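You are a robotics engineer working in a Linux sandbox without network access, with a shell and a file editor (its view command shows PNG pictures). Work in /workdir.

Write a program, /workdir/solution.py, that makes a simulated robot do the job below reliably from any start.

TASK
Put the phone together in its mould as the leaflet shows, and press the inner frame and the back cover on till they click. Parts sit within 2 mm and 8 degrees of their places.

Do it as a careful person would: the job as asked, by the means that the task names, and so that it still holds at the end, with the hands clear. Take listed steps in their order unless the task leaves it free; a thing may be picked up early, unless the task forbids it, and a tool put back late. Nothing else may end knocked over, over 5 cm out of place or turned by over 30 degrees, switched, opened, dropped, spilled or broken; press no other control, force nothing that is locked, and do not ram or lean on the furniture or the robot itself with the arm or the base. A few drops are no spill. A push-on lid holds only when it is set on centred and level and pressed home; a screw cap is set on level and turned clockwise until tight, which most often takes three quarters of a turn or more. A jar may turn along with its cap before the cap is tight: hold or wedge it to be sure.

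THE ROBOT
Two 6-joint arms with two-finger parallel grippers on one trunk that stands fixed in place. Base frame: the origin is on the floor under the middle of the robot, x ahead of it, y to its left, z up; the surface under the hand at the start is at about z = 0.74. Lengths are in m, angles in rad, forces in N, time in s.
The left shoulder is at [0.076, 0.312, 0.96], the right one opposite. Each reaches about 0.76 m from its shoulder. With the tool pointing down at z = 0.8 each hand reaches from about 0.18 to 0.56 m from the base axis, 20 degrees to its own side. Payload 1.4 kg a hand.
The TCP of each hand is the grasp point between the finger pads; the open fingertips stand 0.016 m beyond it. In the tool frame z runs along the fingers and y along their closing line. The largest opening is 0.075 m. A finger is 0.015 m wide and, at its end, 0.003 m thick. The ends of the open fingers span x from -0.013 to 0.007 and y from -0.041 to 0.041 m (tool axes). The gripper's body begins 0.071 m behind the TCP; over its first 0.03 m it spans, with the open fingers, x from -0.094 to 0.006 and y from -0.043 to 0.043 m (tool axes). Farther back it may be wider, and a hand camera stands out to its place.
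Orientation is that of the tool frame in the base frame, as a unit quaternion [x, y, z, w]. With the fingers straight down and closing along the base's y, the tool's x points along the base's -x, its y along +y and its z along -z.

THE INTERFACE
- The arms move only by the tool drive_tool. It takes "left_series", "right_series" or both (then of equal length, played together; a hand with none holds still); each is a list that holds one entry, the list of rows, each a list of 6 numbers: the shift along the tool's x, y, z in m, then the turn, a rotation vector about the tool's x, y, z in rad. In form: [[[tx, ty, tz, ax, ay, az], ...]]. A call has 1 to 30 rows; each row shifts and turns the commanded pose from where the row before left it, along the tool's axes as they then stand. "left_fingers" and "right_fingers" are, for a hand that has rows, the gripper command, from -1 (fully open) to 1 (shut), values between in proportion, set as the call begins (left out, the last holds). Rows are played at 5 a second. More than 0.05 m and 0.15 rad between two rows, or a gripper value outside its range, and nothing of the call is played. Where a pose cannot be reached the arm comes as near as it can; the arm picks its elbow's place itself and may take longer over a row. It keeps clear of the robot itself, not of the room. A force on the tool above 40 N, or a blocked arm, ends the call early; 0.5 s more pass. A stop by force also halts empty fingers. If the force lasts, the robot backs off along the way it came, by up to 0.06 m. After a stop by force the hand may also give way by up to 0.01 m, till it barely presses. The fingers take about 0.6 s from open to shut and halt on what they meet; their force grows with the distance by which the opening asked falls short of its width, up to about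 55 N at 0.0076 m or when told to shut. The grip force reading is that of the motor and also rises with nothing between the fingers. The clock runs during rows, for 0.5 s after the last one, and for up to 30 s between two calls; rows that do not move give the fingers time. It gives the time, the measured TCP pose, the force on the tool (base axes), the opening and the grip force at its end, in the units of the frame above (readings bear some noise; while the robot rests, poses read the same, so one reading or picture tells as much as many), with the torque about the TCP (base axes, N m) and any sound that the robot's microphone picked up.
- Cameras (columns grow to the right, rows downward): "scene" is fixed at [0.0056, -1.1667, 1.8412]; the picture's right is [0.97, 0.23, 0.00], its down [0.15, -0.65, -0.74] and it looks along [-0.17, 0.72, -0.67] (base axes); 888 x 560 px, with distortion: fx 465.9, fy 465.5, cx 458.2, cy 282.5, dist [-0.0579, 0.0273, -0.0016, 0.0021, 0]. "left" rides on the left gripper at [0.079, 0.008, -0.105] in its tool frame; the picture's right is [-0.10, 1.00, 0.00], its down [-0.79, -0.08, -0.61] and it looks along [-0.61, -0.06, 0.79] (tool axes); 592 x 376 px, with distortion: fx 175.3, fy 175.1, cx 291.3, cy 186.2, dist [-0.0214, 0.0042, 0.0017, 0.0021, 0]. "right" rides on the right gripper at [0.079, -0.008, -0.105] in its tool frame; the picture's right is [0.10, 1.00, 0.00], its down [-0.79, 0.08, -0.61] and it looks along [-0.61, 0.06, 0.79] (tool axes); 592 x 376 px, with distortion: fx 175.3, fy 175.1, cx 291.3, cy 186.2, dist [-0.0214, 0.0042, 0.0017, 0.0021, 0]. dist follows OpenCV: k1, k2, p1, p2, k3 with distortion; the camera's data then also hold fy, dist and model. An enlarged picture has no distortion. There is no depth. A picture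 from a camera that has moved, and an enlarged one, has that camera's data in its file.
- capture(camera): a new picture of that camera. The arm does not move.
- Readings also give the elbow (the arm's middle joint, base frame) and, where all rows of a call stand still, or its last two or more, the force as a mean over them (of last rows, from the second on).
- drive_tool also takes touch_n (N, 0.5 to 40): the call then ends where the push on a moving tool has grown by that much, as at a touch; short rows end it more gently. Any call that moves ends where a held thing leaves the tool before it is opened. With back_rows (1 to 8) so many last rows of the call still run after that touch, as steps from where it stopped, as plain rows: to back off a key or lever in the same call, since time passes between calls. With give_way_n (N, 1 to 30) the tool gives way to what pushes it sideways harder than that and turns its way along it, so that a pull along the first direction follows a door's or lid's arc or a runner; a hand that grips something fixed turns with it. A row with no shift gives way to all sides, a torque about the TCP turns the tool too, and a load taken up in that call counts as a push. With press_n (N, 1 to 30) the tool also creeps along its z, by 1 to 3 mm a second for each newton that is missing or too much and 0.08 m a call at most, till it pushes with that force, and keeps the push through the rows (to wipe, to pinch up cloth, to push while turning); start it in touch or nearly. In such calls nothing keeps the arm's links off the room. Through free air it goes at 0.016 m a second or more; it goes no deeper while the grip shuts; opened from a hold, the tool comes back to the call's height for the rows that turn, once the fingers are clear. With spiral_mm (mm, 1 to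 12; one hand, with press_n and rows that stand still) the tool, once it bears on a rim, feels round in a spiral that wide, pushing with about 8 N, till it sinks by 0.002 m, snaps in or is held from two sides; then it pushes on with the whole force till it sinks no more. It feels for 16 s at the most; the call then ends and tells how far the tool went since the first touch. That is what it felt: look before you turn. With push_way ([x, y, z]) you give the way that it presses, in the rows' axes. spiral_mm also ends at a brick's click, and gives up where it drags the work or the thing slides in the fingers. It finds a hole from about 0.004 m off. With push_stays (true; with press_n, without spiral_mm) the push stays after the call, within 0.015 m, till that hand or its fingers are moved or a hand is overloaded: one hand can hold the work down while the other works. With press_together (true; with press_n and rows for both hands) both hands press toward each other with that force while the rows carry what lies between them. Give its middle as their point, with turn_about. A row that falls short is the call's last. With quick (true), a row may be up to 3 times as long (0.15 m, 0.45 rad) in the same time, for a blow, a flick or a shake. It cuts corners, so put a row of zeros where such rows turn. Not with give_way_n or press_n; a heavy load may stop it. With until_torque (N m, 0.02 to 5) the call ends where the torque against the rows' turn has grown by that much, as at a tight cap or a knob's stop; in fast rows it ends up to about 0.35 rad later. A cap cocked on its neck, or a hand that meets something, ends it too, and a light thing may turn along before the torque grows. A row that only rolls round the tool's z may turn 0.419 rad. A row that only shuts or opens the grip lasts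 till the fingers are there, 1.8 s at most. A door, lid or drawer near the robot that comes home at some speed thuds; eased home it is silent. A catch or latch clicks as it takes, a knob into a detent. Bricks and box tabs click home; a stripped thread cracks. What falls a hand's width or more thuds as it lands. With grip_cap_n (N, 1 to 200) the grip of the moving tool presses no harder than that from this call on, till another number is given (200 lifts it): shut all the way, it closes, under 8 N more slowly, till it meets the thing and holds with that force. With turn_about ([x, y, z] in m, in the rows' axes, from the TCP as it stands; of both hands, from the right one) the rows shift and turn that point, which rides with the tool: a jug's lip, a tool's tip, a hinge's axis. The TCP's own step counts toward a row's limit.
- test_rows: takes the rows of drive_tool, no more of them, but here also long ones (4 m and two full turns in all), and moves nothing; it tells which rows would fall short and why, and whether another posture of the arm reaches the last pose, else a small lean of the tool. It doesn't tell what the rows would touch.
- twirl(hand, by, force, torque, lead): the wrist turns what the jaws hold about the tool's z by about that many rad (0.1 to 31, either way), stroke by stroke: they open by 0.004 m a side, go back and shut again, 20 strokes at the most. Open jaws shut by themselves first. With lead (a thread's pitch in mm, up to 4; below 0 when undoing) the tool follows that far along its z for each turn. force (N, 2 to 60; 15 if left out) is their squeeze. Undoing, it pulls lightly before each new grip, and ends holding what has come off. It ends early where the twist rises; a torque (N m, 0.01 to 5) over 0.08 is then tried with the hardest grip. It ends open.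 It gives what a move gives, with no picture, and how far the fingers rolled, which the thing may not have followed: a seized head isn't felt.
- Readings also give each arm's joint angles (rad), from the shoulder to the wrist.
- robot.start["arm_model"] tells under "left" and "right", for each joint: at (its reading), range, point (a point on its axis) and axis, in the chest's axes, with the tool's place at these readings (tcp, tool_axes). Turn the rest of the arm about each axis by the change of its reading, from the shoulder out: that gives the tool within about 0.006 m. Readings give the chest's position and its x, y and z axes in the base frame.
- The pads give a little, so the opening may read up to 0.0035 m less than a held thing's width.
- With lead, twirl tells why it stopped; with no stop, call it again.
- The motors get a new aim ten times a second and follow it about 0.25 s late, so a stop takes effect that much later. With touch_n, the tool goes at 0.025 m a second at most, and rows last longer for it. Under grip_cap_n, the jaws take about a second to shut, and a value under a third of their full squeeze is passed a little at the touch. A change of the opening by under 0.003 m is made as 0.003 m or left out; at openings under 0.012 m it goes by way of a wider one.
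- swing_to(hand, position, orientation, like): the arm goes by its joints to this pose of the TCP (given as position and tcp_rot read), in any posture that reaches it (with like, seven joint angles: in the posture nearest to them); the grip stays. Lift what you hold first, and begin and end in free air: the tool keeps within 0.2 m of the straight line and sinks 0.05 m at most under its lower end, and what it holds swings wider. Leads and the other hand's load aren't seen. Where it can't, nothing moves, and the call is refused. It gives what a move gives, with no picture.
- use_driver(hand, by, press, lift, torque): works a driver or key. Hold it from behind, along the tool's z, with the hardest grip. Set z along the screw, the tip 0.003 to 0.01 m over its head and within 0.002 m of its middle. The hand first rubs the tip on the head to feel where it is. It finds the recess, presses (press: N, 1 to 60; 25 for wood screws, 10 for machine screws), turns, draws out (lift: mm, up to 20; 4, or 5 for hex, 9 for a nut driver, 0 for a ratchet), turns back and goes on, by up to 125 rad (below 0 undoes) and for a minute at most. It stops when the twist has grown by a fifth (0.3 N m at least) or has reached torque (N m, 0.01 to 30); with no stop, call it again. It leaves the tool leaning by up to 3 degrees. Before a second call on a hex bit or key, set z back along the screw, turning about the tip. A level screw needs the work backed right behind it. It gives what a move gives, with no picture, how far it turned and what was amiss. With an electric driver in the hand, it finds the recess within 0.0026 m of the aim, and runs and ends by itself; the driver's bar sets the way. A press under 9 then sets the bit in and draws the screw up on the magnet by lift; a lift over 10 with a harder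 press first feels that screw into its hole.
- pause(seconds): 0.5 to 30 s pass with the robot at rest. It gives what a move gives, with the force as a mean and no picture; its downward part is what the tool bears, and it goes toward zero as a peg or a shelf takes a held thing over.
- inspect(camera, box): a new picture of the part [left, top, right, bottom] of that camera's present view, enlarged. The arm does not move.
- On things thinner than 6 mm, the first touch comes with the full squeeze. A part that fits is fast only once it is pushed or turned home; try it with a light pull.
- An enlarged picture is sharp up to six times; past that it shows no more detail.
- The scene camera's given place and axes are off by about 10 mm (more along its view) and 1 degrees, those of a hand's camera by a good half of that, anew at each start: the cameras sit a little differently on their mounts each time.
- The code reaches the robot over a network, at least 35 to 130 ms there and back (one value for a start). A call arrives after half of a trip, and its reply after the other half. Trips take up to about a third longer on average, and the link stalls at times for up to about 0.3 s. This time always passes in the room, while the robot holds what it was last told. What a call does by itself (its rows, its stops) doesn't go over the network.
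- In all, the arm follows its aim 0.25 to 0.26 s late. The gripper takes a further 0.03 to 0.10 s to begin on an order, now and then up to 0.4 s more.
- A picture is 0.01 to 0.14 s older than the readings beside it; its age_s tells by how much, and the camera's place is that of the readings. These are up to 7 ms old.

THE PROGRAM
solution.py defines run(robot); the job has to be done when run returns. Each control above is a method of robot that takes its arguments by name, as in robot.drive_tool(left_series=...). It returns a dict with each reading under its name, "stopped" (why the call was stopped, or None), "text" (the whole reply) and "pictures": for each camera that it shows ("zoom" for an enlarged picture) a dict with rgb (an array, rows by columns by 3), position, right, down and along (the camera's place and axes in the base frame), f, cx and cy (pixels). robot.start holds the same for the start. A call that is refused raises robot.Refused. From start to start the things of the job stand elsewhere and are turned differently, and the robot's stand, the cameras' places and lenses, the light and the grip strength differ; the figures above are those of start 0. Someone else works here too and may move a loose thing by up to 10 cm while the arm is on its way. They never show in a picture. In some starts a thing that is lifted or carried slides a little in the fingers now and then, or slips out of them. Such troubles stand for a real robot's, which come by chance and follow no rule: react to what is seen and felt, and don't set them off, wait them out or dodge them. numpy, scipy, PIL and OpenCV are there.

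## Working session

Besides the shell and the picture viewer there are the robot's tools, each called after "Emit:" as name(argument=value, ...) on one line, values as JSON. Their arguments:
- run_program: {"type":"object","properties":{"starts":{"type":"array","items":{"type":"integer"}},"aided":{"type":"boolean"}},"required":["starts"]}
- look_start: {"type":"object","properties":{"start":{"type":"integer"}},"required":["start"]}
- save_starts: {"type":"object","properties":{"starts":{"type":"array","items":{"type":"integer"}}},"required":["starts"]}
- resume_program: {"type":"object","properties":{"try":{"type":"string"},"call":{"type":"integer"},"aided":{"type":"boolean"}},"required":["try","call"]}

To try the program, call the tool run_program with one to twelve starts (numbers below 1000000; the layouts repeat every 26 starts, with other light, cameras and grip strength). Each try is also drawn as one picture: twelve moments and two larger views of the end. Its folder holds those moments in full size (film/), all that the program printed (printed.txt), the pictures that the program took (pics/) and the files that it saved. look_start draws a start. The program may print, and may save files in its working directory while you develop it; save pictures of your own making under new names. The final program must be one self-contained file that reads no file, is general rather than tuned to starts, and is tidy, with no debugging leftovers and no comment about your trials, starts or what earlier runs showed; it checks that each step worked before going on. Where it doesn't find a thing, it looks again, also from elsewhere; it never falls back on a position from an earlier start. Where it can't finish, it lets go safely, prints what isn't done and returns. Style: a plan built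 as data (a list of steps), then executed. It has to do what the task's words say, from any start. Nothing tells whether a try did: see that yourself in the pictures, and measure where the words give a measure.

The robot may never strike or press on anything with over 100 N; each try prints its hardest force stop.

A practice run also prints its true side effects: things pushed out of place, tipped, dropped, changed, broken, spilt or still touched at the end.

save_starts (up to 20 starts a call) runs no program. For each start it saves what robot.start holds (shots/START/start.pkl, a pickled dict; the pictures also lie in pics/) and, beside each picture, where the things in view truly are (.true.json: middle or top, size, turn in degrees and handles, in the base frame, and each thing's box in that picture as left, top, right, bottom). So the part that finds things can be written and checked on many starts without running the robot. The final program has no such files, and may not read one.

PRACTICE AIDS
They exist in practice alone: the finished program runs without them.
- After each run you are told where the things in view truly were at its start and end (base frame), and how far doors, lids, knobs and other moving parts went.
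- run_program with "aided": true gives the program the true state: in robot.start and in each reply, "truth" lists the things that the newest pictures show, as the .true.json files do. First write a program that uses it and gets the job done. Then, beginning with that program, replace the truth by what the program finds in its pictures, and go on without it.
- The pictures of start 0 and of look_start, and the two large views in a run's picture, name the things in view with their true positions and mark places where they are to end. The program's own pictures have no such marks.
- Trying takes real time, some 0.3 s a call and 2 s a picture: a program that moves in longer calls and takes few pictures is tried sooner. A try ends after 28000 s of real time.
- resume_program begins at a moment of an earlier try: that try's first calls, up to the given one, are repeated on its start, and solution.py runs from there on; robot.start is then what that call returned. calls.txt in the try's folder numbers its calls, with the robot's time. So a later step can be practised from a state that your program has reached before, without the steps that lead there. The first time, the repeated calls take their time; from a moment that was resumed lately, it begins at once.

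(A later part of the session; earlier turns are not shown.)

```bash
cd /workdir && cat src/50_bench.py
```

```text
# ---------------------------------------------------------------- the bench as the cameras see it

TRANSIT = 21.0    # the height at which the fingertips pass over everything on the mat


def raised(T, height):
    return pose((0, 0, height)) @ T


def at_transit(tool):
    return raised(tool, TRANSIT - carry(tool, (0, 0, TIP))[2])


def levelled(T, z):
    return flat(*T[:2, 3], z, yaw_of(T))


def lies_flat(part, T):
    return np.abs(T[2, :2]) @ part.size[:2] < 1.5


class Bench:
    """Keeps track of the arms, the mould and the parts."""
    SPOTS = [[(0, 0), (-140, 0), (140, 0)], [(-190, -90), (0, -90), (190, -90)], [(190, 90), (0, 90), (-190, 90)]]

    def __init__(self, robot):
        self.robot, self.belief = robot, Belief()
        self.poses = self.belief.poses
        self.belief.put("mat", np.eye(4), np.zeros(6))
        self.mats = self.find_mats()
        self.arms = [Arm(robot, side, self.mats[0]) for side in ("right", "left")]
        self.active, self.mould_known, self.stocked, self.was_low = None, False, False, False
        self.loose, self.fitted, self.stands, self.setbacks = set(), set(), {}, 0
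        # The part in the active hand, where and how it was taken, its pose in the tool's frame, and how it then looked.
        self.held = self.taken_at = self.grip = self.in_hand = self.held_view = None

    @property
    def mould(self):
        return self.poses["mould"]

    @property
    def mould_edges(self):
        return MOULD + chassis_edges(self.fitted)

    def seat(self, part):
        return self.mould @ part.seat

    def over_mould(self, point, margin=0.0):
        return self.mould_known and (np.abs(carry(inv(self.mould), point)[:2]) < (75 + margin, 34 + margin)).all()

    def known_parts(self):
        return {part: self.seat(part) if part in self.fitted else self.poses[part]
                for part in PARTS if part in self.fitted | self.loose}

    def part_solids(self, without=None):
        return [part.solid @ inv(T) for part, T in self.known_parts().items() if part is not without]

    def obstacles(self, without=None):
        stands = [block(0, 0, *np.multiply(part.size[:2], 0.75), MAT - PEDESTAL, 0) @ inv(T) for part, T in self.stands.items()]
        return GROUND + stands + placed(WALLS + GUIDES, self.mould) + self.part_solids(without)

    # -- taking bearings

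    def find_mats(self):
        """Rough work frames from the first pictures, the likeliest first."""
        found = []
        for name, data in self.robot.start["pictures"].items():
            eye = from_axes([data["right"], data["down"], data["along"]], 1000 * np.array(data["position"]))
            solids = [] if name == "scene" else placed(hand_solids(WIDEST), inv(camera_mount(name)))
            found.append(Sight([Picture(data)], inv(eye), solids).locate(
                MAT_EDGE, MAT_PAINT, np.array([450.0, 0]), 420, 740 - TABLE, np.arange(-np.pi, 0, 3 * DEG), 0.08)[0])
        return [f.T for f in sorted(found, key=lambda f: -f.share)]

    def acquire(self, arm):
        """Finds the mat with this arm's camera, and how that camera sits."""
        for point, frame in itertools.product(((0, 0), (70, -40), (-70, -40), (0, 60)), self.mats):
            arm.errors = Errors(arm.chain, frame)
            arm.go(self.viewpoint(arm, point, 150))
            arm.calibrated = arm.calibrated or arm.calibrate()
            self.clear_view()
            eye = inv(arm.tool @ arm.mount)
            sight = Sight([arm.picture(carry(eye, area(-330, 330, -220, 220, MAT)))], eye, self.blinds())
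            rough = sight.locate(MAT_EDGE, MAT_PAINT, np.zeros(2), 150, 0, np.arange(-20, 21) * DEG, 0.12)[0].T
            starts = [rough @ pose((x, y, 0)) for x in range(-70, 71, 35) for y in (-35, 0, 35)] + [np.eye(4)]
            found = max((sight.fit(MAT_EDGE, T, [30, 30, 10, 0.04, 0.04, 0.1], narrowing(25, 0.8), grain=0.5)
                         for T in starts), key=lambda f: f.count)
            if arm.calibrated and found.share > 0.85 and found.count > 150:
                self.mats.insert(0, levelled(frame @ found.T, frame[2, 3]))
                arm.errors, arm.sighted = Errors(arm.chain, self.mats[0]), True
                self.belief.reset(arm, Errors.DOUBT)
                self.belief.expect(arm, "mat")
                self.belief.learn(arm, "mat", arm.mount @ eye @ found.T, found.doubt)
                return
        raise Trouble("the mat was not found")

    def lose_track(self):
        """Gives up the places of the things on the mat or, if none are left to give up, that of the mat."""
        if not self.loose and not self.mould_known:
            for arm in self.arms:
                arm.sighted = False
        self.loose, self.mould_known, self.stocked = set(), False, False

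    def clear_view(self):
        if not self.held:
            self.active.fingers(WIDEST)

    def blinds(self):
        """What hides things from the active camera, in its frame."""
        arm = self.active
        return arm.solids + (placed([hull(self.held.box(0.8))], inv(arm.mount) @ self.in_hand) if self.held else [])

    def shown(self, thing, model, camera=None):
        """What the active camera, where it is or at another pose, would see of a thing's edges."""
        arm, T = self.active, self.poses[thing]
        camera = arm.tool @ arm.mount if camera is None else camera
        eye = camera[:3, 3]
        points = carry(T, model.seen_from(carry(inv(T), eye)))
        guides = placed(GUIDES, self.mould) if self.mould_known else []
        seen = carry(inv(camera), points)
        return model[arm.in_view(seen) & ~hidden(seen, np.zeros(3), self.blinds())
                     & ~hidden(points, eye, guides, -0.3) & ~hidden(points, eye, self.part_solids(thing), 0.7)]

    def observe(self, sight, thing, model, reach, grain=0.1, share=0.6, shift=0.0):
        """Corrects the belief and the sight by a thing that shows where it is due, or a shift from there, if it does."""
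        if len(model.cues) < 12:
            return False
        arm, T = self.active, self.poses[thing]
        doubt = self.belief.expect(arm, thing)
        if shift:
            found = sight.seek(model, T, doubt, reach, grain, shift)
        else:
            found = sight.fit(model, T, doubt, narrowing(reach), grain=grain)
        if found.share < share or found.count < 12:
            return False
        self.belief.learn(arm, thing, arm.mount @ sight.T @ found.T, found.doubt)
        sight.T = inv(arm.tool @ arm.mount)
        return True

    def sight(self, points, details):
        """Pictures of some points together, and of further sets of points enlarged."""
        arm = self.active
        if len(points) < 25:
            raise Trouble("the camera has nothing to take its bearings from")
        eye = inv(arm.tool @ arm.mount)
        return Sight([arm.picture(carry(eye, p), 6) for p in (points, *details)], eye, self.blinds())

    def orient(self, sight, thing, models, reach, grain, shift):
        """Observes a thing that gives the hand its bearings, by one of its models, with more and more doubt in the arm's readings."""
        for more, share in ((0, 0.62), (2, 0.55), (6, 0.45)):
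            self.belief.blur(self.active, np.r_[more * Errors.BACKLASH, np.zeros(len(Errors.DOUBT) - 6)])
            if any(self.observe(sight, thing, model, reach, grain, share, shift) for model in models):
                return True
        return False

    def bearings_by_mould(self, details):
        model = self.shown("mould", self.mould_edges)
        sight = self.sight(carry(self.mould, model.corners[:, 0]), details)
        if not self.orient(sight, "mould", [model], 1, 0.1, 2):
            self.mould_known = False
            raise Trouble("the mould is not where it was")
        self.observe(sight, "mat", self.shown("mat", MAT_EDGE), 1, 0.5, 0.7)
        return sight

    def bearings_by_mat(self, details, target):
        """Fits the mat and what lies on it as one, and then each thing by itself. Parts seen at a low slant are left out."""
        eye = (self.active.tool @ self.active.mount)[:3, 3]
        near = [part for part in PARTS if part in self.loose and unit(eye - self.poses[part][:3, 3])[2] > 0.6]
        marks = [("mat", MAT_EDGE, 0.5)] + [("mould", MOULD, 0.25)] * self.mould_known
        marks += [(part, part.edges.thinned(20 + int(sum(part.size) / 2)), 0.35) for part in near]
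        models = [self.shown(thing, model).moved(self.poses[thing]) for thing, model, _ in marks]
        sight = self.sight(join(models).corners[:, 0], details)
        if not self.orient(sight, "mat", [join(models), join(models[:1 + self.mould_known])], 2, 0.6, 1):
            self.lose_track()
            raise Trouble("the things on the mat are not where they were")
        for thing, model, grain in marks + [("mat", RULER, 0.25)]:
            if thing in self.loose:
                self.belief.blur(thing, (0.1, 0.1, 0, 0, 0, 0.002))
            if thing is not target:
                self.observe(sight, thing, self.shown(thing, model), 1.2, grain, 0.65)
        return sight

    def look(self, *details, target=None, reach=3.0):
        """Takes the active hand's bearings, and those of a part that lies within reach of its pose."""
        arm = self.active
        self.belief.blur(arm, arm.errors.drift(arm.q))
        if target:
            details = [carry(self.poses[target], target.box(reach + 2))]
        middle = details[0].mean(0) if details else arm.tip
        by_mould = self.over_mould(middle, 17) and arm.tip[2] < 80
        if self.mould_known:
            low = by_mould and arm.tip[2] < TRANSIT - 6
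            self.belief.blur("mould", np.array([1, 1, 0, 0, 0, 0.007]) * (0.3 if low or self.was_low else 0.05))
            self.was_low = low
        sight = self.bearings_by_mould(details) if by_mould else self.bearings_by_mat(details, target)
        if target:
            model = self.shown(target, target.marks if self.over_mould(middle) else target.edges)
            if not self.observe(sight, target, model, 1, 0.15, 0.75, reach / 3):
                self.belief.blur(target, (2, 2, 0, 0, 0, 0.06 if target.symmetry else 0))
                if not self.observe(sight, target, model, 1, 0.15, 0.55, reach / 3):
                    self.loose.discard(target)
                    self.fitted.discard(target)
                    raise Trouble(f"the {target.name} is not where it was")
        sight.solids = arm.solids
        return sight

    def suppose(self, part, T, shift, height, tilt, turn):
        """Starts afresh on a part's pose, with these doubts."""
        self.belief.put(part, T, [shift, shift, height, tilt, tilt, turn if part.symmetry else 0])

    # -- getting about

    def use(self, arm):
        if arm is not self.active:
            self.park()
            self.active = arm
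        if not arm.sighted:
            self.acquire(arm)
        return arm

    def park(self):
        arm, self.active = self.active, None
        if arm:
            if arm.sighted:
                self.rise(arm, 70)
            rest = arm.chain.solve(pose((250, np.sign(arm.chain.points[0, 1]) * 440, 970)) @ DOWN)
            arm.follow(arm.path(arm.q, rest, 40))

    def rise(self, arm, height):
        """Straight up, till the fingertips are at least at this height."""
        if arm.tip[2] < height - 3:
            first = [raised(arm.tool, k) for k in (1.5, 4, 8) if arm.tip[2] + k < min(height - 2, 18)]
            arm.go(*map(arm.within_reach, first + [raised(arm.tool, height - arm.tip[2])]), step=15)

    def travel(self, goal):
        """Up, across and down to a tool pose."""
        arm = self.active
        tip = carry(goal, (0, 0, TIP))
        if np.linalg.norm(tip[:2] - arm.tip[:2]) > 6 or np.linalg.norm(twist(inv(goal) @ arm.tool)[3:]) > 0.1:
            self.rise(arm, TRANSIT)
            arm.go(arm.within_reach(raised(goal, max(TRANSIT - tip[2], 0))), arch=0.2)
            if tip[2] >= TRANSIT - 3:
                return
        arm.go(goal, step=7)

    def viewpoint(self, arm, point, height):
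        """A tool pose with the fingertips at this height from which the camera sees a point steeply, clear of the fingers."""
        axis = carry(inv(arm.errors.frame()), arm.chain.points[0])[:2]
        out = np.array(point[:2]) - axis
        for tilt in np.arange(0, 40, 2) * DEG:
            lean = pose((0, 0, height), (0, -tilt, 0)) @ pose((0, 0, TIP)) @ DOWN
            x, _, z = (lean @ arm.mount)[:3, 3]
            distance = max(np.linalg.norm(out) - x - z * np.tan(22 * DEG + tilt), 200)
            T = flat(*(axis + unit(out) * distance), 0, np.arctan2(out[1], out[0])) @ lean
            if distance < 400 or arm.strain(T) < 5:
                break
        return arm.within_reach(T)

    def nearest_arm(self, point):
        spot = carry(self.mats[0], (*point[:2], 0))
        return min(self.arms, key=lambda arm: np.linalg.norm((spot - arm.chain.points[0])[:2]) - 40 * (arm is self.active))

    # -- finding things

    def survey(self, x, y):
        """A sight of the bench round a point, with that point. It also finds the mould, if that is wanted and there."""
        arm = self.use(self.active if self.held else self.nearest_arm((x, y)))
        self.travel(self.viewpoint(arm, (x, y), 150))
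        self.clear_view()
        sight = self.look(*[area(x, x + 115 * a, y, y + 125 * b, PEDESTAL, 2) for a, b in CORNERS])
        if not self.mould_known:
            self.spot_mould(sight, np.array([x, y], float))
        return sight, np.array([x, y], float)

    def spot_mould(self, sight, middle):
        fits, doubt = [], [10, 10, 1, 0.005, 0.005, 0.1]
        rough = sight.locate(PLATE, PLATE_PAINT, middle, 170, 0, np.arange(-np.pi / 2, np.pi / 2, 2 * DEG), 0.3)[0].T
        for T in (rough, rough @ flat(0, 0, 0, np.pi)):
            T = sight.fit(MOULD, T, doubt, narrowing(5, 0.8)).T
            fits.append(sight.fit(self.mould_edges, T, doubt, (0.7, 0.5, 0.4)))
        if "mould" in self.poses:
            best = max(fits, key=lambda f: np.cos(yaw_of(f.T) - yaw_of(self.mould)))
        else:
            best = max(fits, key=lambda f: f.count)
        if best.count > 150:
            self.belief.put("mould", levelled(best.T, 0), [3, 3, 0, 0, 0, 0.02])
            self.mould_known = self.observe(sight, "mould", self.shown("mould", MOULD), 2, 0.2, shift=1)

    def find_mould(self):
        for spot in ((0, 0), (-90, -30), (90, -30), (0, 70), (0, -90)):
            if not self.mould_known:
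                self.survey(*spot)
        if not self.mould_known:
            raise Trouble("the mould was not found")

    def candidates(self, part, surveys, turn, height):
        """Where the part may lie, the likeliest first. Its turn and height may be off from those on its stand by so much."""
        model, found = part.edges, []
        scale = np.clip(30 / model.radius, 0.5, 1.8)
        step, turn = 1.5 / scale / model.radius, min(turn, np.pi / part.symmetry) if part.symmetry else 0
        yaws = yaw_of(self.mould) + np.arange(-turn, turn + step / 2, step)
        paint = part.paint + [(BLUE, ring(part.size[0] + 7, part.size[1] + 7, 0))]
        for (sight, middle), corner in itertools.product(surveys, CORNERS):
            found += [(sight, f) for f in sight.locate(model, paint, middle + 60 * np.array(corner), 62, PEDESTAL, yaws, scale)]
        others = [T[:2, 3] for other, T in self.known_parts().items() if other is not part]
        found = [(sight, f) for sight, f in found if all(np.linalg.norm(f.T[:2, 3] - other) > 5 for other in others)]
        fits = []
        for sight, rough in sorted(found, key=lambda pair: -pair[1].share)[:8]:
            ray = rough.T[:3, :3].T @ unit(sight.eye - rough.T[:3, 3])
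            along = np.r_[ray * height / ray[2], 0, 0, 0]
            doubt = covariance([1.2, 1.2, 0.1, 0.005, 0.005, 0.05 if part.symmetry else 1e-4]) + np.outer(along, along)
            fine = sight.seek(model, rough.T, doubt, 1)
            if all(np.linalg.norm(fine.T[:2, 3] - f.T[:2, 3]) > 3 for f in fits):
                fits.append(Fit(fine.T, (rough.share + fine.share) / 2))
        return sorted(fits, key=lambda f: -f.share)

    def take_stock(self):
        """Finds the mould, and the parts that lie on their stands."""
        surveys = [self.survey(*spot) for spot in self.SPOTS[0]]
        self.find_mould()
        for part in sorted(set(PARTS) - self.fitted, key=lambda part: -np.prod(part.size)):
            for found in self.candidates(part, surveys, 12 * DEG, 0.3)[:1]:
                T = levelled(found.T, PEDESTAL)
                if found.share > 0.6 and np.linalg.norm((self.stands.setdefault(part, T) - T)[:2, 3]) < 5:
                    self.suppose(part, T, 1, 0, 0, 0.03)
                    self.loose.add(part)
        self.stocked = True

    def find(self, part):
        """Looks for a part that may lie anyhow: first round where it was last, then all over the mat."""
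        last, barren = [[self.poses[part][:2, 3]]] if part in self.poses else [], []
        for spots in last + self.SPOTS:
            surveys = [self.survey(*spot) for spot in spots]
            self.find_mould()
            for found in self.candidates(part, surveys, np.pi, 6)[:2]:
                if found.share > 0.45 and all(np.linalg.norm(found.T[:2, 3] - spot) > 4 for spot in barren):
                    barren.append(found.T[:2, 3])
                    if self.confirm(part, found.T):
                        return
        raise Trouble(f"the {part.name} was not found")

    def confirm(self, part, T):
        """Whether a close look bears out that the part lies near T; if so, it is taken to lie where it was seen."""
        self.suppose(part, T, 2.5, 5, 0.08, 0.05)
        try:
            T = self.examine(part, 4)
        except Trouble:
            return False
        if lift_over(carry(T, [part.top]), GROUND + placed(WALLS, self.mould) + self.part_solids(part), 0, 0) > 0:
            return False
        level = min((TABLE, MAT, PEDESTAL, 0), key=lambda z: abs(z - T[2, 3]))
        if abs(level - T[2, 3]) < 1.4 and lies_flat(part, T):
            self.suppose(part, levelled(T, level), 1, 0, 0, 0.02)
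        self.loose.add(part)
        return True

    def examine(self, part, reach):
        """Measures a part from two sides."""
        middle = self.poses[part][:3, 3]
        if not self.active or np.linalg.norm(self.active.tip[:2] - middle[:2]) > max(part.size) / 2 + 8:
            self.travel(self.viewpoint(self.use(self.nearest_arm(middle)), middle, TRANSIT + 10))
        arm = self.active
        self.rise(arm, TRANSIT)
        arm.fingers(WIDEST)
        first = unit(self.look(target=part, reach=reach).eye - middle)

        def worth(T):
            camera = T @ arm.mount
            count = len(self.shown(part, part.marks.thinned(30), camera).cues)
            bearings = len(self.shown("mould", MOULD, camera).cues) if self.over_mould(middle) else 1
            ray = unit(camera[:3, 3] - middle)
            return count * bearings * ray[2] * min(np.linalg.norm(ray - first), 0.45) * (arm.room(T) > 0.1)
        ways = [(70 * np.cos(a), 70 * np.sin(a), 0) for a in np.arange(0, 360, 30) * DEG]
        self.travel(max((pose(way) @ arm.tool for way in ways), key=worth))
        self.look(target=part, reach=reach / 2)
        return self.poses[part]
```

```bash
cd /workdir && cat src/60_job.py
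```

```text
# ---------------------------------------------------------------- handling the parts

@dataclass
class Grip:
    """In a part's frame: spot, level between the fingertips with y across the jaws, and the tool's pose there."""
    spot: np.ndarray
    tool: np.ndarray
    width: float
    depth: float
    cost: float
    arm: Arm = None


def leaning(pitch, roll=0.0, width=0.0):
    """A tool pose over the origin that leans forward and aside, with the higher fingertip level with it."""
    return (pose((8 * np.sin(pitch), 0, FRONT * np.sin(pitch) - width / 2 * abs(np.sin(roll))), (roll, 0, 0))
            @ pose(turn=(0, -pitch, 0)) @ pose((0, 0, TIP)) @ DOWN)


def lean_cost(degrees):
    return 0.06 * degrees + 0.004 * degrees ** 2


def grips(part):
    """All ways of taking a part, each with how awkward it is."""
    for (rank, (x, y, *size, low, top)), quarter in itertools.product(enumerate(part.holds), range(4)):
        length, width = size[quarter % 2], size[1 - quarter % 2]
        if width > WIDEST - 4.5 or rank and quarter % 2 == 0:
            continue
        for pitch, roll in itertools.product(range(0, 37, 3), (0, -2, 2, -4, 4) if width > 50 else (0,)):
            lean = leaning(pitch * DEG, roll * DEG, width)
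            for share in np.arange(-4, 6 if 20 < length < 30 and pitch < 15 else 5) / 10:
                spot = flat(x, y, low, quarter * np.pi / 2) @ pose((share * length, 0, 0))
                cost = lean_cost(pitch) + 0.5 * abs(roll) + 6 * abs(share) + (width > 69) + 4 * rank
                yield Grip(spot, spot @ lean, width, top - low, cost)


class Hands(Bench):
    """Carries out the steps. Each goes on from wherever an earlier attempt at it has left things."""
    SPARE = 4.0    # the least by which the fingers open wider than a part that they go for

    # -- choosing a grip

    def lying(self, part):
        """The pose of a loose part, without a tilt that is too slight to be sure of."""
        T = self.poses[part]
        return levelled(T, T[2, 3]) if lies_flat(part, T) else T

    def lift_at_part(self, part, grip, spare, solids):
        points = finger_points(grip.width, min(grip.width + spare, WIDEST))
        return lift_over(carry(self.lying(part) @ grip.tool, points), solids, 0.5, 0.35)

    def lift_at(self, T, tool, width, spare, solids):
        """How far above a pose the fingers can open round a part. tool: their pose in the part's frame."""
        points = finger_points(width, min(width + spare, WIDEST))
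        return lift_over(carry(T @ tool, points), solids, 0.6, 0.3)

    def choose_grip(self, part, goal):
        """The least awkward way to take a part and bring it to a pose."""
        options, solids = [], self.obstacles(part)
        for grip in grips(part):
            lift = self.lift_at_part(part, grip, self.SPARE, solids)
            if grip.depth - lift > 0.7:
                grip.spot, grip.tool = raised(grip.spot, lift), raised(grip.tool, lift)
                grip.cost += 4 * lift + max(self.lift_at(goal, grip.tool, grip.width, 2.5, solids), part.hover)
                options.append(grip)
        best = Grip(None, None, 0, 0, np.inf)
        for grip, arm in itertools.product(sorted(options, key=lambda grip: grip.cost), self.arms):
            cost = grip.cost + 0.3 * (arm is not self.active)
            for T, weight in ((self.lying(part), 0.6), (goal, 1)):
                if cost + 2 < best.cost:
                    cost += weight * arm.strain(raised(T @ grip.tool, 12))
                else:
                    cost = np.inf
            if cost < best.cost:
                best = replace(grip, cost=cost, arm=arm)
        if not best.arm:
            self.loose.remove(part)
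            raise Trouble(f"there is no way to take the {part.name}")
        return best

    # -- taking and putting

    def home_in(self, aim, points, tolerance, look):
        """Hops till a look bears out that points lie within tolerance of where they belong. aim() gives
        the pose that is wanted for their frame, and how that frame rides with the tool."""
        arm = self.active

        def miss():
            goal, riding = aim()
            return (np.abs(carry(inv(goal) @ arm.tool @ riding, points) - points) / tolerance).max()

        def wanted(height):
            goal, riding = aim()
            return raised(goal, height) @ inv(riding)
        arm.go(wanted(8), step=7)
        arm.take_aim()
        arm.hop(wanted(4))
        look()
        for count in range(48):
            arm.hop(wanted(0))
            limit = 1 + count / 70
            if miss() < limit or count % 10 == 9:
                look()
                if miss() < 1.25 * limit:
                    return
        raise Trouble("the hand did not come to rest where it should")

    def pick(self, part, goal):
        grip, solids = self.choose_grip(part, goal), self.obstacles(part)
        arm, tips = self.use(grip.arm), inv(grip.tool) @ grip.spot
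        self.travel(at_transit(self.lying(part) @ grip.tool))
        spare = next((s for s in (20, 14, 10, 7) if self.lift_at_part(part, grip, s + 3, solids) < 0.1), self.SPARE)
        arm.fingers(min(grip.width + spare, WIDEST))
        self.look(target=part, reach=5)
        self.home_in(lambda: (self.lying(part) @ grip.spot, tips), area(-3, 3, -grip.width / 2, grip.width / 2, 0, 2),
                     (1.1 + grip.width / 50, 0.8 + grip.width / 100, 0.5), lambda: self.look(target=part))
        T, before = self.lying(part), arm.tip
        self.loose.remove(part)
        self.stands.setdefault(part, T)
        arm.grip((6,) if part.small else (6, 25))
        if abs(arm.opening + 1 - grip.width) > 1.5:
            raise Trouble(f"the fingers did not shut on the {part.name}")
        self.suppose_gripped(part, T, grip, arm.tip - before)
        sight = self.look(target=part)
        too_high = (inv(self.poses[part] @ grip.spot) @ arm.tool @ tips)[2, 3]
        if not part.small and not -2 < too_high < grip.depth - 0.45:
            raise Trouble(f"the fingers have a poor hold on the {part.name}")
        self.held, self.taken_at, self.grip, self.in_hand = part, T, grip, inv(arm.tool) @ self.poses[part]
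        self.held_view = self.view_of_held(sight).T

    def suppose_gripped(self, part, T, grip, move):
        """Where a part is once the jaws have shut. They centre it and may flick it up and tilt it, but they hardly
        shift it along their pads. It may or may not have gone along with a move that the hand made meanwhile."""
        span = min(part.size[:2])
        rise, tilt = min(8 / span, 0.7), min(1 / span, 0.08) if lies_flat(part, T) else 0.08
        axes = np.kron(np.eye(2), grip.spot[:3, :3])
        doubt = axes @ covariance([0.25, 1, 1.7 * rise, tilt, tilt, 0.03 if part.symmetry else 0]) @ axes.T
        along, middle = np.r_[move @ T[:3, :3] / 2, 0, 0, 0], np.eye(6)
        middle[0, 4], middle[1, 3] = -part.size[2] / 2, part.size[2] / 2
        self.belief.put(part, pose(move / 2 + (0, 0, rise)) @ T, middle @ doubt @ middle.T + np.outer(along, along))

    def view_of_held(self, sight):
        """How the held part seems to have slid and turned about the fingertips."""
        tips = pose((0, 0, TIP))
        model, T = self.held.marks.moved(inv(tips) @ self.in_hand), self.active.tool @ tips
        found = sight.seek(model, T, [1.2, 0.05, 1.2, 0.002, 0.03, 0.002], 0.8)
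        return replace(found, T=inv(T) @ found.T)

    def see_held(self):
        """Takes bearings, and keeps track of the part in the fingers."""
        tips = pose((0, 0, TIP))
        sight = self.look(carry(self.active.tool @ self.in_hand, self.held.box(4)))
        found = self.view_of_held(sight)
        if found.share < 0.45 or not self.holding():
            raise Trouble(f"the {self.held.name} has slipped")
        change = found.T @ inv(self.held_view)
        doubt = 2 * found.doubt + covariance([0.1, 0.1, 0.1, 0.005, 0.005, 0.005])
        if twist(change) @ np.linalg.solve(doubt, twist(change)) > 16:
            self.in_hand = tips @ change @ inv(tips) @ self.in_hand
            self.held_view = self.view_of_held(sight).T

    def holding(self):
        return abs(self.active.opening + 1 - self.grip.width) < 2

    def righted(self):
        """The held part's pose in the tool's frame. A small one counts as untilted, as it rights itself when let go."""
        tilt = twist(self.grip.tool @ self.in_hand)[3:] * (1, 1, 0)
        return self.in_hand @ about(np.eye(4), (0, 0, self.held.size[2] / 2), -tilt.clip(-0.15, 0.15) * self.held.small)

    def set_down(self, target, hover, tolerance):
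        """Lets the held part go as low over the pose target() as the fingers allow, but no lower than hover."""
        part, width = self.held, self.grip.width
        self.travel(at_transit(target() @ inv(self.righted())))
        self.see_held()

        def lift(spare=2.5):
            return max(self.lift_at(target(), inv(self.righted()), width, spare, self.obstacles(part)), hover)
        self.home_in(lambda: (raised(target(), lift() + 0.3), self.righted()), part.box()[:4], tolerance, self.see_held)
        self.let_go(next((spare for spare in (8, 5) if lift(spare + 2) <= lift()), 2))

    def place(self, part):
        self.set_down(lambda: self.seat(part), part.hover, (0.8, 0.8, 1.3) if part.proud else (0.45, 0.45, 1.0))
        self.fitted.add(part)

    def let_go(self, spare):
        self.poses[self.held], self.held = self.active.tool @ self.in_hand, None
        self.active.fingers(min(np.ceil(self.grip.width + spare), WIDEST))

    def put_down(self, T):
        self.set_down(lambda: T, 0.7, (1, 1, 1.2))
        self.rise(self.active, TRANSIT)

    # -- seeing parts home

    def offset(self, part):
        """Measures a part in the mould: its pose relative to its seat."""
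        self.suppose(part, raised(self.seat(part), part.proud), 1, 1,
                     min(2 / min(part.size[:2]), 0.15), min(1 / max(part.size), 0.06))
        T = self.examine(part, 3)
        return inv(self.seat(part)) @ T

    def bear_on(self, part, point, opening, forces, least_pitch):
        """Sets the fingertips on a point in the frame of a part's seat, and pushes with forces given in that frame."""
        options, guides = [], placed(GUIDES, self.mould)
        for arm, quarter, pitch in itertools.product(self.arms, range(0, 4, 2 if opening else 1), range(least_pitch, 34, 3)):
            tool = flat(*point, quarter * np.pi / 2) @ pose((FRONT - 8 * np.sin(pitch * DEG), 0, 0)) @ leaning(pitch * DEG)
            T = self.seat(part) @ tool
            cost = lean_cost(pitch) + arm.strain(raised(T, 12)) + 0.3 * (arm is not self.active)
            options.append((cost + 5 * lift_over(carry(T, finger_points(opening, opening)), guides, 0.8, 0.5), arm, tool))
        _, arm, tool = min(options, key=lambda option: option[0])
        self.use(arm)
        self.travel(at_transit(self.seat(part) @ tool))
        arm.fingers(opening)
        self.look()
        touch = inv(tool) @ pose(point)
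        self.home_in(lambda: (self.seat(part) @ pose(np.add(point, (0, 0, 1.5))), touch),
                     area(0, 0, -opening / 2, opening / 2, 0, 2), (1, 0.8, 1.5), self.look)
        arm.go(raised(self.seat(part) @ tool, -1), step=1.5, free=False)
        arm.push(carry(self.seat(part), point), np.array(forces) @ self.mould[:3, :3].T)
        self.rise(arm, TRANSIT)

    def coax(self, part, offset):
        """With the shut fingers on its top, slides a part that rests on something toward its seat."""
        way = unit(part.shy - offset[:2, 3])
        self.bear_on(part, carry(offset, part.top), 0, [(0, 0, -5), (*(4.5 * way), -6), (0, 0, -7), (0, 0, 1)], 9)

    def secure(self, part):
        """Makes sure that a part that was let go over its place lies in it."""
        for attempt in range(3):
            offset, corners = self.offset(part), part.box()[:4]
            moved = carry(offset, corners) - corners - (0, 0, part.proud)
            aside, above = np.abs(moved[:, :2]).max(), moved[:, 2].max()
            limits = np.array((1.5, 0.7 + 0.25 * self.setbacks) if part.proud else (1.1, 1.1)) * (1 + 0.12 * attempt)
            if ((aside, above) < limits).all():
                return
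            if aside > 5 or attempt == 2:
                break
            self.coax(part, offset)
        self.fitted.remove(part)
        self.loose.add(part)
        raise (Setback if part is FRAME else Trouble)(f"the {part.name} does not lie in its place")

    def latched(self, lid):
        return sum(arm.clicks for arm in self.arms) > LIDS.index(lid)

    # -- the steps

    def do(self, step):
        if not self.stocked and not self.held:
            self.take_stock()
        self.find_mould()
        step.action(self, *step.arguments)

    def lay(self, part):
        if part not in self.known_parts() and part is not self.held:
            self.find(part)
            if np.abs(carry(inv(self.seat(part)) @ self.poses[part], part.box()) - part.box()).max() < 4:
                self.loose.remove(part)
                self.fitted.add(part)
        if part in self.loose:
            self.pick(part, self.seat(part))
        if part is self.held:
            self.place(part)
        self.secure(part)

    def check(self, *parts):
        """Looks once more at parts that lie in the mould, and sees to those that no longer seem to be in place."""
        points = np.concatenate([carry(self.seat(part), part.box(3)) for part in parts])
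        self.travel(self.viewpoint(self.use(self.nearest_arm(points.mean(0))), points.mean(0), 45))
        self.active.fingers(WIDEST)
        sight = self.look(points)
        for part in parts:
            found = sight.seek(part.marks, self.seat(part), [0.8, 0.8, 0.05, 0.005, 0.005, 0.02 if part.symmetry else 1e-4], 0.8)
            if part not in self.fitted or found.share < 0.55 or np.abs((found.T - self.seat(part))[:2, 3]).max() > 1.2:
                self.lay(part)

    def nudge(self, part, way):
        """Slides a part within the play of its pocket."""
        way = unit(np.array(way))
        for attempt in range(3):
            offset = self.offset(part)
            if offset[:2, 3] @ way > 0.4 - 0.15 * attempt:
                return
            self.bear_on(part, carry(offset, part.top), 0, [(0, 0, -4), (*(4.5 * way), -5), (*(2 * way), 5)], 9)
        self.secure(part)

    def press(self, lid, opening):
        """Presses the frame or the cover on in its middle, with the fingers so far apart."""
        for attempt in range(3):
            if attempt or lid not in self.fitted:
                self.lay(lid)
            self.bear_on(lid, (0, 0, lid.size[2] + lid.proud), opening, [(0, 0, -force) for force in (16, 24, 30, 34, 0)], 0)
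            if self.latched(lid):
                return
            if lid is COVER and not self.latched(FRAME):
                break
        raise Setback(f"the {lid.name} does not hold")

    def take_off(self, lid):
        """Takes the frame or the cover out of the mould, if it lies there."""
        for part in self.fitted.intersection(LIDS):
            if not self.latched(part):
                self.suppose(part, raised(self.seat(part), part.proud), 1, 0.5, 0.01, 0.01)
                self.fitted.remove(part)
                self.loose.add(part)
        if lid not in self.loose and lid is not self.held:
            self.find(lid)
        if lid in self.loose and self.over_mould(self.poses[lid][:3, 3]):
            self.pick(lid, self.stands[lid])
        if lid is self.held:
            self.put_down(self.stands[lid])
            self.find(lid)

    def finish(self):
        self.park()
        if not self.latched(COVER):
            raise Setback("the phone has come open again")

    def recover(self, attempt):
        """Gets the active hand clear after trouble. It keeps a part that is still in its grip, but not for long."""
        arm = self.active
        if not arm or not arm.sighted:
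            return
        if self.held and not self.holding():
            self.let_go(self.SPARE)
        if not self.held and arm.tip[2] < TRANSIT - 3 and arm.opening > 3:
            arm.fingers(min(arm.opening + 4, WIDEST))
        self.rise(arm, TRANSIT)
        if self.held and attempt % 3 == 2:
            self.put_down(self.taken_at)


# ---------------------------------------------------------------- the job

@dataclass
class Step:
    text: str
    action: object
    arguments: tuple = ()
    unless: Part = FRAME    # the step is left out once this has latched


FILLING = [Step(f"lay the {part.name} in", Hands.lay, (part,)) for part in INNER_PARTS]
CLOSING = [
    Step("check the parts at the camera end", Hands.check, tuple(part for part in INNER_PARTS if part.place[0] > 0)),
    Step("check the other parts", Hands.check, tuple(part for part in INNER_PARTS if part.place[0] < 0)),
    Step("nudge the loudspeaker clear of the frame's corner", Hands.nudge, (LOUDSPEAKER, (1, 1))),
    Step("lay the inner frame on", Hands.lay, (FRAME,)),
    Step("press the inner frame on", Hands.press, (FRAME, 63.5)),
    Step("lay the back cover on", Hands.lay, (COVER,), COVER),
    Step("press the back cover on", Hands.press, (COVER, 0), COVER),
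    Step("take the hands away", Hands.finish, (), None),
]
REOPENING = [Step(f"take the {lid.name} off again", Hands.take_off, (lid,), lid) for lid in (COVER, FRAME)]
ATTEMPTS, SETBACKS = 9, 4


def trouble_with(robot, action, *arguments):
    """Does something, and returns what went wrong with it, if anything."""
    try:
        action(*arguments)
    except (Trouble, robot.Refused, np.linalg.LinAlgError) as trouble:
        print("Trouble:", trouble)
        return trouble
    return None


def execute(robot, hands, plan):
    """Works through a plan, and returns the steps that could not be done."""
    attempt = 0
    while plan and attempt < ATTEMPTS:
        step = plan[0]
        needed = not (step.unless and hands.latched(step.unless))
        trouble = trouble_with(robot, hands.do, step) if needed else None
        if trouble is None:
            plan, attempt = plan[1:], 0
        elif isinstance(trouble, Setback) and hands.setbacks < SETBACKS:
            plan, attempt = REOPENING + CLOSING, 0
            hands.setbacks += 1
        else:
            trouble_with(robot, hands.recover, attempt)
            attempt += 1
    return plan


def run(robot):
    hands = Hands(robot)
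    for arm in hands.arms:
        hands.active = arm
        trouble_with(robot, hands.park)
    left = execute(robot, hands, FILLING + CLOSING)
    if hands.held and trouble_with(robot, hands.put_down, hands.taken_at) and hands.held:
        trouble_with(robot, hands.let_go, 8)
    trouble_with(robot, hands.park)
    print("Not done: " + "; ".join(step.text for step in left) if left else "The phone is put together.")
```

```bash
cd /workdir && cat src/40_arm.py; cat src/30_kin.py
```

```text
# ---------------------------------------------------------------- one arm with its camera

class Trouble(Exception):
    """A step has not gone as it should; the text tells how."""


class Setback(Trouble):
    """The inner frame or the back cover has to come off again."""


class Arm:
    """Moves by joint angles. A joint sticks till its aim leads it by its slack, and comes to rest a little by chance."""
    STIFFNESS = np.array([80, 80, 80, 10, 10, 10]) * 1000.0    # N mm / rad
    SLACK = np.array([0.33, 1.0, 0.44, 0.56, 0.56, 0.38]) * DEG
    ROW = np.array([1000, 1000, 1000, 1, 1, 1])

    def __init__(self, robot, side, work):
        self.robot, self.side = robot, side
        self.chain = Chain(robot.start, side)
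        self.errors = Errors(self.chain, work)
        self.mount, self.lens = camera_mount(side), robot.start["pictures"][side]
        self.clicks, self.calibrated, self.sighted = 0, False, False
        self.read(robot.start)
        self.take_aim()

    # -- readings

    def read(self, reply):
        """Takes the joint angles that agree best with the rounded readings of the angles and the pose."""
        angles = np.array(reply[self.side + "_joint angles"])[Chain.JOINTS]
        T, slopes = self.chain.with_slopes(angles)
        turn = Rotation.from_quat(reply[self.side + "_tcp_rot"]) * Rotation.from_matrix(T[:3, :3].T)
        miss = np.r_[1000 * np.array(reply[self.side + "_position"]) - T[:3, 3], turn.as_rotvec(), np.zeros(6)]
        noise = np.repeat([0.1, 0.0007, 0.0006], [3, 3, 6])
        self.q = angles + np.linalg.lstsq(np.r_[slopes, np.eye(6)] / noise[:, None], miss / noise, rcond=None)[0]
        self.opening = 1000 * reply[self.side + "_grip_width"]
        self.listen(reply)

    def listen(self, reply):
        """Counts the catches that have snapped in, less those that have popped out."""
        heard = str(reply.get("heard"))
        self.clicks += heard.count("snap") - heard.count("pop")

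    @property
    def tool(self):
        return self.errors.tool(self.q)

    @property
    def tip(self):
        return carry(self.tool, (0, 0, TIP))

    def room(self, T):
        return self.chain.room(self.errors.posture(T))

    def strain(self, T):
        """How awkward a pose is: the straighter the elbow, the less sure is the hand."""
        q = self.errors.posture(T)
        room = self.chain.room(q)
        return np.inf if room < 0.03 else 3 / (q[2] - 0.2) + 50 * max(0.85 - q[2], 0) + 10 * max(0.15 - room, 0)

    def within_reach(self, T):
        """The pose T, leaning outward about the fingertips as far as it takes to be in reach."""
        tip = carry(T, (0, 0, TIP))
        out = tip - carry(inv(self.errors.frame()), self.chain.points[0])
        axis = unit(np.cross(out, (0, 0, 1)))
        leaning = (about(T, tip, axis * tilt) for tilt in np.arange(0, 40, 1.5) * DEG)
        return next((S for S in leaning if self.room(S) > 0), T)

    # -- moving

    def take_aim(self):
        """Sets the commanded pose afresh, to where the arm is; rows only add to it."""
        self.command = T = self.chain.forward(self.q)
        self.bias, self.bias_doubt = np.zeros(6), 2.0
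        self.read(self.robot.swing_to(hand=self.side, position=(T[:3, 3] / 1000).tolist(),
                                      orientation=Rotation.from_matrix(T[:3, :3]).as_quat().tolist(),
                                      like=np.insert(self.q, 2, 0).tolist()))

    def play(self, rows, **options):
        for first in range(0, len(rows), 30):
            reply = self.robot.drive_tool(**{self.side + "_series": [rows[first:first + 30]]}, **options)
            self.read(reply)
            if reply["stopped"]:
                self.take_aim()
                raise Trouble(f"the {self.side} arm was stopped: {reply['stopped']}")

    def drive(self, aims):
        """Plays aims for the joints. The rows are rounded as the robot rounds them, so that they add up exactly."""
        rows = []
        for aim in aims:
            target = self.chain.forward(aim)
            whole = twist(inv(self.command) @ target)
            for left in range(int(max(np.linalg.norm(whole[:3]) / 45, np.linalg.norm(whole[3:]) / 0.14)) + 1, 0, -1):
                row = (twist(inv(self.command) @ target) / left / self.ROW).round(4)
                self.command = self.command @ pose(*(row * self.ROW).reshape(2, 3))
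                rows.append(row.tolist())
        self.play(rows)

    def follow(self, postures, free=True):
        """Leads the joints through postures and leaves their aims in the middle of their slack.
        A move that ends in free air also tells what bias the aims need."""
        here, lead, aims = self.q, np.zeros(6), []
        for q in postures:
            last, lead = lead, np.where(np.abs(q - here) > 1e-5, np.sign(q - here) * self.SLACK, lead)
            aims += [here + lead] * bool((last != lead).any() and np.abs(q - here).max() < 2 * DEG) + [q + lead]
            here = q
        self.bias_doubt += 0.02 + 2 * np.abs(here - self.q).max()
        self.drive(np.array(aims + [here + lead, here]) + self.bias)
        if free and np.abs(here - self.q).max() > 3 * DEG:
            self.take_aim()
        elif free:
            self.bias_doubt /= 1 + self.bias_doubt
            self.bias = np.clip(self.bias + self.bias_doubt * (here - self.q), -1.5 * DEG, 1.5 * DEG)

    def posture(self, T):
        q = self.errors.posture(T)
        if self.chain.room(q) < -0.1:
            raise Trouble(f"the {self.side} arm cannot reach {T[:3, 3].round()}")
        return q

    def path(self, start, goal, step, arch=0.0):
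        """Postures from one to another, with the tool's height changing evenly, but for an arch over the way."""
        ends = [self.chain.forward(q) for q in (start, goal)]
        change = twist(inv(ends[0]) @ ends[1])
        count = int(max(np.linalg.norm(change[:3]) / step, np.abs(goal - start).max() / 0.11)) + 1
        postures, arch = [], min(arch * np.linalg.norm(change[:3]), 20)
        for share in np.arange(1, count) / count:
            q = start + share * (goal - start)
            T = self.chain.forward(q)
            T[2, 3] = ends[0][2, 3] + share * (ends[1][2, 3] - ends[0][2, 3]) + arch * np.sqrt(np.sin(np.pi * share))
            level = self.chain.solve(T, q)
            postures.append(q if level is None else level)
        return postures + [goal]

    def go(self, *poses, step=25.0, arch=0.0, free=True):
        """Moves the tool through poses in the work frame."""
        postures = [self.q]
        for T in poses:
            postures += self.path(postures[-1], self.posture(T), step, arch)
        last = postures[-1] - postures[-2]
        ease = [postures[-1] - share * last for share in (0.4, 0.12)] if step > 8 else []
        self.follow(postures[1:-1] + ease + postures[-1:], free)

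    def hop(self, T):
        """Comes down on a pose from 8 mm above it, with every joint sliding, always the same way."""
        goal, way = self.posture(T), np.array([0, 0, -0.7, 0, 0.6, 0.5]) * DEG
        slopes = self.chain.with_slopes(goal)[1][:3]
        way[[0, 1, 3]] = np.linalg.solve(slopes[:, [0, 1, 3]], (0, 0, 8) - slopes @ way)
        self.follow([(self.q + goal + way) / 2] + [goal + share * way for share in (1, 1, 0.75, 0.5, 0.25, 0)])

    def push(self, point, forces):
        """From a touch, bears on a point with one force (work frame) after the other. A click skips to the last force."""
        start, clicks, frame = self.q, self.clicks, self.errors.frame()
        T, slopes = self.chain.with_slopes(start + self.errors.offsets(start, self.errors.x))
        lever, last = carry(frame, point) - T[:3, 3], start
        for index, force in enumerate(np.array(forces) @ frame[:3, :3].T, 1):
            if self.clicks == clicks or index == len(forces):
                aim = start + slopes.T @ np.r_[force, np.cross(lever, force)] / self.STIFFNESS
                self.drive(np.r_[np.linspace(last, aim, 5)[1:], [aim, aim]] + self.bias)
                last = aim

    def fingers(self, opening):
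        """Sets the opening. The cap on the grip stays while they open, so that a part gets no last hard squeeze."""
        if abs(opening - self.opening) > 0.5:
            cap = {"grip_cap_n": 200} if opening < self.opening else {}
            self.play([[0] * 6], **{self.side + "_fingers": 1 - 2 * opening / WIDEST}, **cap)

    def grip(self, forces):
        """Shuts the fingers with one force after the other."""
        for force in forces:
            self.play([[0] * 6], **{self.side + "_fingers": 1}, grip_cap_n=force)

    # -- looking

    def picture(self, points, margin=4):
        """An enlarged picture of points in the camera's frame, as far as they are in view."""
        height, width = self.lens["rgb"].shape[:2]
        size = np.array([width, height])
        uv = (self.lens["cx"], self.lens["cy"]) + self.lens["f"] * points[:, :2] / points[:, 2:].clip(1)
        low, high = (uv.min(0) - margin).clip(0, size), (uv.max(0) + margin).clip(0, size)
        half = size / 2 * np.clip(((high - low) / size).max(), 1 / 6, 1)
        middle = ((low + high) / 2).clip(half, size - half)
        box = np.rint(np.r_[middle - half, middle + half]).astype(int).tolist()
        reply = self.robot.inspect(camera=self.side, box=box)
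        self.listen(reply)
        return Picture(reply["pictures"]["zoom"])

    def in_view(self, points):
        """Which points in the camera's frame the picture shows."""
        height, width = self.lens["rgb"].shape[:2]
        return (np.abs(points[:, :2]) * self.lens["f"] < points[:, 2:] * (width / 2, height / 2)).all(1)

    @property
    def solids(self):
        return placed(hand_solids(self.opening), inv(self.mount))

    def calibrate(self):
        """Finds how the camera sits from where it sees the fingers."""
        found = Fit(inv(camera_mount(self.side)), doubt=covariance([5, 5, 5, 0.008, 0.008, 0.008]))
        for opening in (WIDEST, 36):
            self.fingers(opening)
            model, prior = finger_edges(self.opening), found
            sight = Sight([self.picture(carry(prior.T, model.corners[:, 0]), 20 if opening > 50 else 4)], np.eye(4), [])
            found = sight.seek(model, prior.T, prior.doubt, 1.5)
            if found.share < 0.6:
                return False
        self.mount = inv(found.T)
        return True


# ---------------------------------------------------------------- kinematics

class Chain:
    """The six joints of an arm, as its readings describe them."""
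    JOINTS = [0, 1, 3, 4, 5, 6]

    def __init__(self, start, side):
        model = start["arm_model"][side]
        chest = pose(1000 * np.array(start["chest position"]))
        self.zero = np.array(model["at"])[self.JOINTS]
        self.low, self.high = np.array(model["range"])[self.JOINTS].T
        self.points = carry(chest, 1000 * np.array(model["point"])[self.JOINTS])
        self.axes = unit(np.array(model["axis"])[self.JOINTS])
        self.tool = chest @ from_axes(model["tool_axes"], 1000 * np.array(model["tcp"]))

    def links(self, q):
        T, frames = np.eye(4), []
        for point, axis, angle in zip(self.points, self.axes, q - self.zero):
            step = pose(turn=axis * angle)
            step[:3, 3] = point - step[:3, :3] @ point
            T = T @ step
            frames.append(T)
        return np.array(frames)

    def forward(self, q):
        return self.links(q)[-1] @ self.tool

    def with_slopes(self, q):
        """The tool's pose, and its shift and turn (base axes) for each joint."""
        frames = self.links(q)
        T = frames[-1] @ self.tool
        axes = np.einsum("nij,nj->ni", frames[:, :3, :3], self.axes)
        points = np.einsum("nij,nj->ni", frames[:, :3, :3], self.points) + frames[:, :3, 3]
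        return T, np.r_[np.cross(axes, T[:3, 3] - points).T, axes.T]

    def guess(self, T):
        """A posture with the elbow up from which to solve for T."""
        out = T[:2, 3] - self.points[0, :2]
        bearing, way = np.arctan2(out[1], out[0]), np.sign(self.axes[0, 2])
        return np.array([bearing * way, 0.9, 1.2, 1.0, np.pi / 2, wrap(bearing - yaw_of(T) - np.pi) * way])

    def solve(self, goal, q=None):
        """Joint angles for a tool pose, or None if it is out of reach."""
        q = self.guess(goal) if q is None else np.array(q, float)
        weights = np.array([1, 1, 1, 200, 200, 200])
        for _ in range(25):
            T, slopes = self.with_slopes(q)
            turn = cv2.Rodrigues(goal[:3, :3] @ T[:3, :3].T)[0].ravel()
            miss = np.r_[goal[:3, 3] - T[:3, 3], turn] * weights
            if np.abs(miss).max() < 0.005:
                return q
            slopes = slopes * weights[:, None]
            step = np.linalg.solve(slopes.T @ slopes + np.eye(6), slopes.T @ miss)
            q = q + step / max(1, np.abs(step).max() / 0.4)
        return None

    def room(self, q):
        """How far (rad) a posture is from the joints' ends and from a stretched elbow."""
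        return -1.0 if q is None else min((q - self.low).min(), (self.high - q).min(), q[2] - 0.3)


class Errors:
    """The way in which an arm's true pose in the work frame differs from its readings: the joints' offsets,
    their sag under the arm's weight, the camera's skew about the fingertips, and the work frame's place."""
    OFFSET, SAG, SKEW, WORK = slice(0, 6), slice(6, 12), slice(12, 14), slice(14, 18)
    DOUBT = np.r_[[1.2 * DEG] * 5, 4 * DEG, [0.8 * DEG] * 6, [0.5 * DEG] * 2, 20, 20, 3, 5 * DEG]
    BACKLASH = np.array([0.1, 0.05, 0.05, 0.05, 0.05, 0.05]) * DEG

    def __init__(self, chain, work):
        self.chain, self.work, self.last = chain, work, None
        self.x = np.zeros(len(self.DOUBT))

    def frame(self, x=None):
        return self.work @ flat(*(self.x if x is None else x)[self.WORK])

    def offsets(self, q, x):
        return x[self.OFFSET] + x[self.SAG] * self.chain.with_slopes(q)[1][2] / 400

    def skew(self, x):
        return about(np.eye(4), (0, 0, TIP), (*x[self.SKEW], 0))

    def tool(self, q, x=None):
        x = self.x if x is None else x
        return inv(self.frame(x)) @ self.chain.forward(q + self.offsets(q, x)) @ self.skew(x)

    def posture(self, T):
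        """The joint readings at which the tool truly has the pose T, or None."""
        true = self.chain.solve(self.frame() @ T @ inv(self.skew(self.x)))
        if true is None:
            return None
        return true - self.offsets(true - self.offsets(true, self.x), self.x)

    def drift(self, q):
        """How far the errors may have changed on the way since the last sighting."""
        way = np.zeros(6) if self.last is None else np.abs(q - self.last)
        self.last = q
        return np.r_[self.BACKLASH + 0.25 * DEG * np.sqrt(way + 0.3 * way.max()), np.zeros(len(self.x) - 6)]


class Belief:
    """One Kalman filter for the errors of the arms and the poses of the things on the bench."""

    def __init__(self):
        self.P, self.slots, self.poses = np.zeros((0, 0)), {}, {}

    def reset(self, member, doubt):
        if member not in self.slots:
            self.slots[member] = slice(len(self.P), len(self.P) + len(doubt))
            self.P = np.pad(self.P, (0, len(doubt)))
        self.P[self.slots[member]] = self.P[:, self.slots[member]] = 0
        self.blur(member, doubt)

    def blur(self, member, doubt):
        self.P[self.slots[member], self.slots[member]] += covariance(doubt)

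    def put(self, thing, T, doubt):
        self.poses[thing] = T
        self.reset(thing, doubt)

    def expect(self, arm, thing):
        """The covariance of a thing's pose as seen from an arm's tool."""
        def seen(x):
            return inv(arm.errors.tool(arm.q, x)) @ self.poses[thing]
        x = arm.errors.x
        back, self.H = inv(seen(x)), np.zeros((6, len(self.P)))
        self.H[:, self.slots[arm]] = np.array([twist(back @ seen(x + e)) for e in 1e-5 * np.eye(len(x))]).T / 1e-5
        self.H[:, self.slots[thing]] = np.eye(6)
        return self.H @ self.P @ self.H.T

    def learn(self, arm, thing, seen, doubt):
        """Takes in the thing's pose as seen from the tool, and the doubt to which the expected one has shrunk."""
        before = self.H @ self.P @ self.H.T
        gain = self.P @ self.H.T @ np.linalg.inv(before)
        for _ in range(3):
            change = gain @ twist(inv(self.poses[thing]) @ arm.tool @ seen)
            for member, slot in self.slots.items():
                if member in self.poses:
                    self.poses[member] = self.poses[member] @ pose(*change[slot].reshape(2, 3))
                else:
                    member.errors.x = member.errors.x + change[slot]
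        self.P = self.P - gain @ (before - doubt) @ gain.T
        self.P = (self.P + self.P.T) / 2
```

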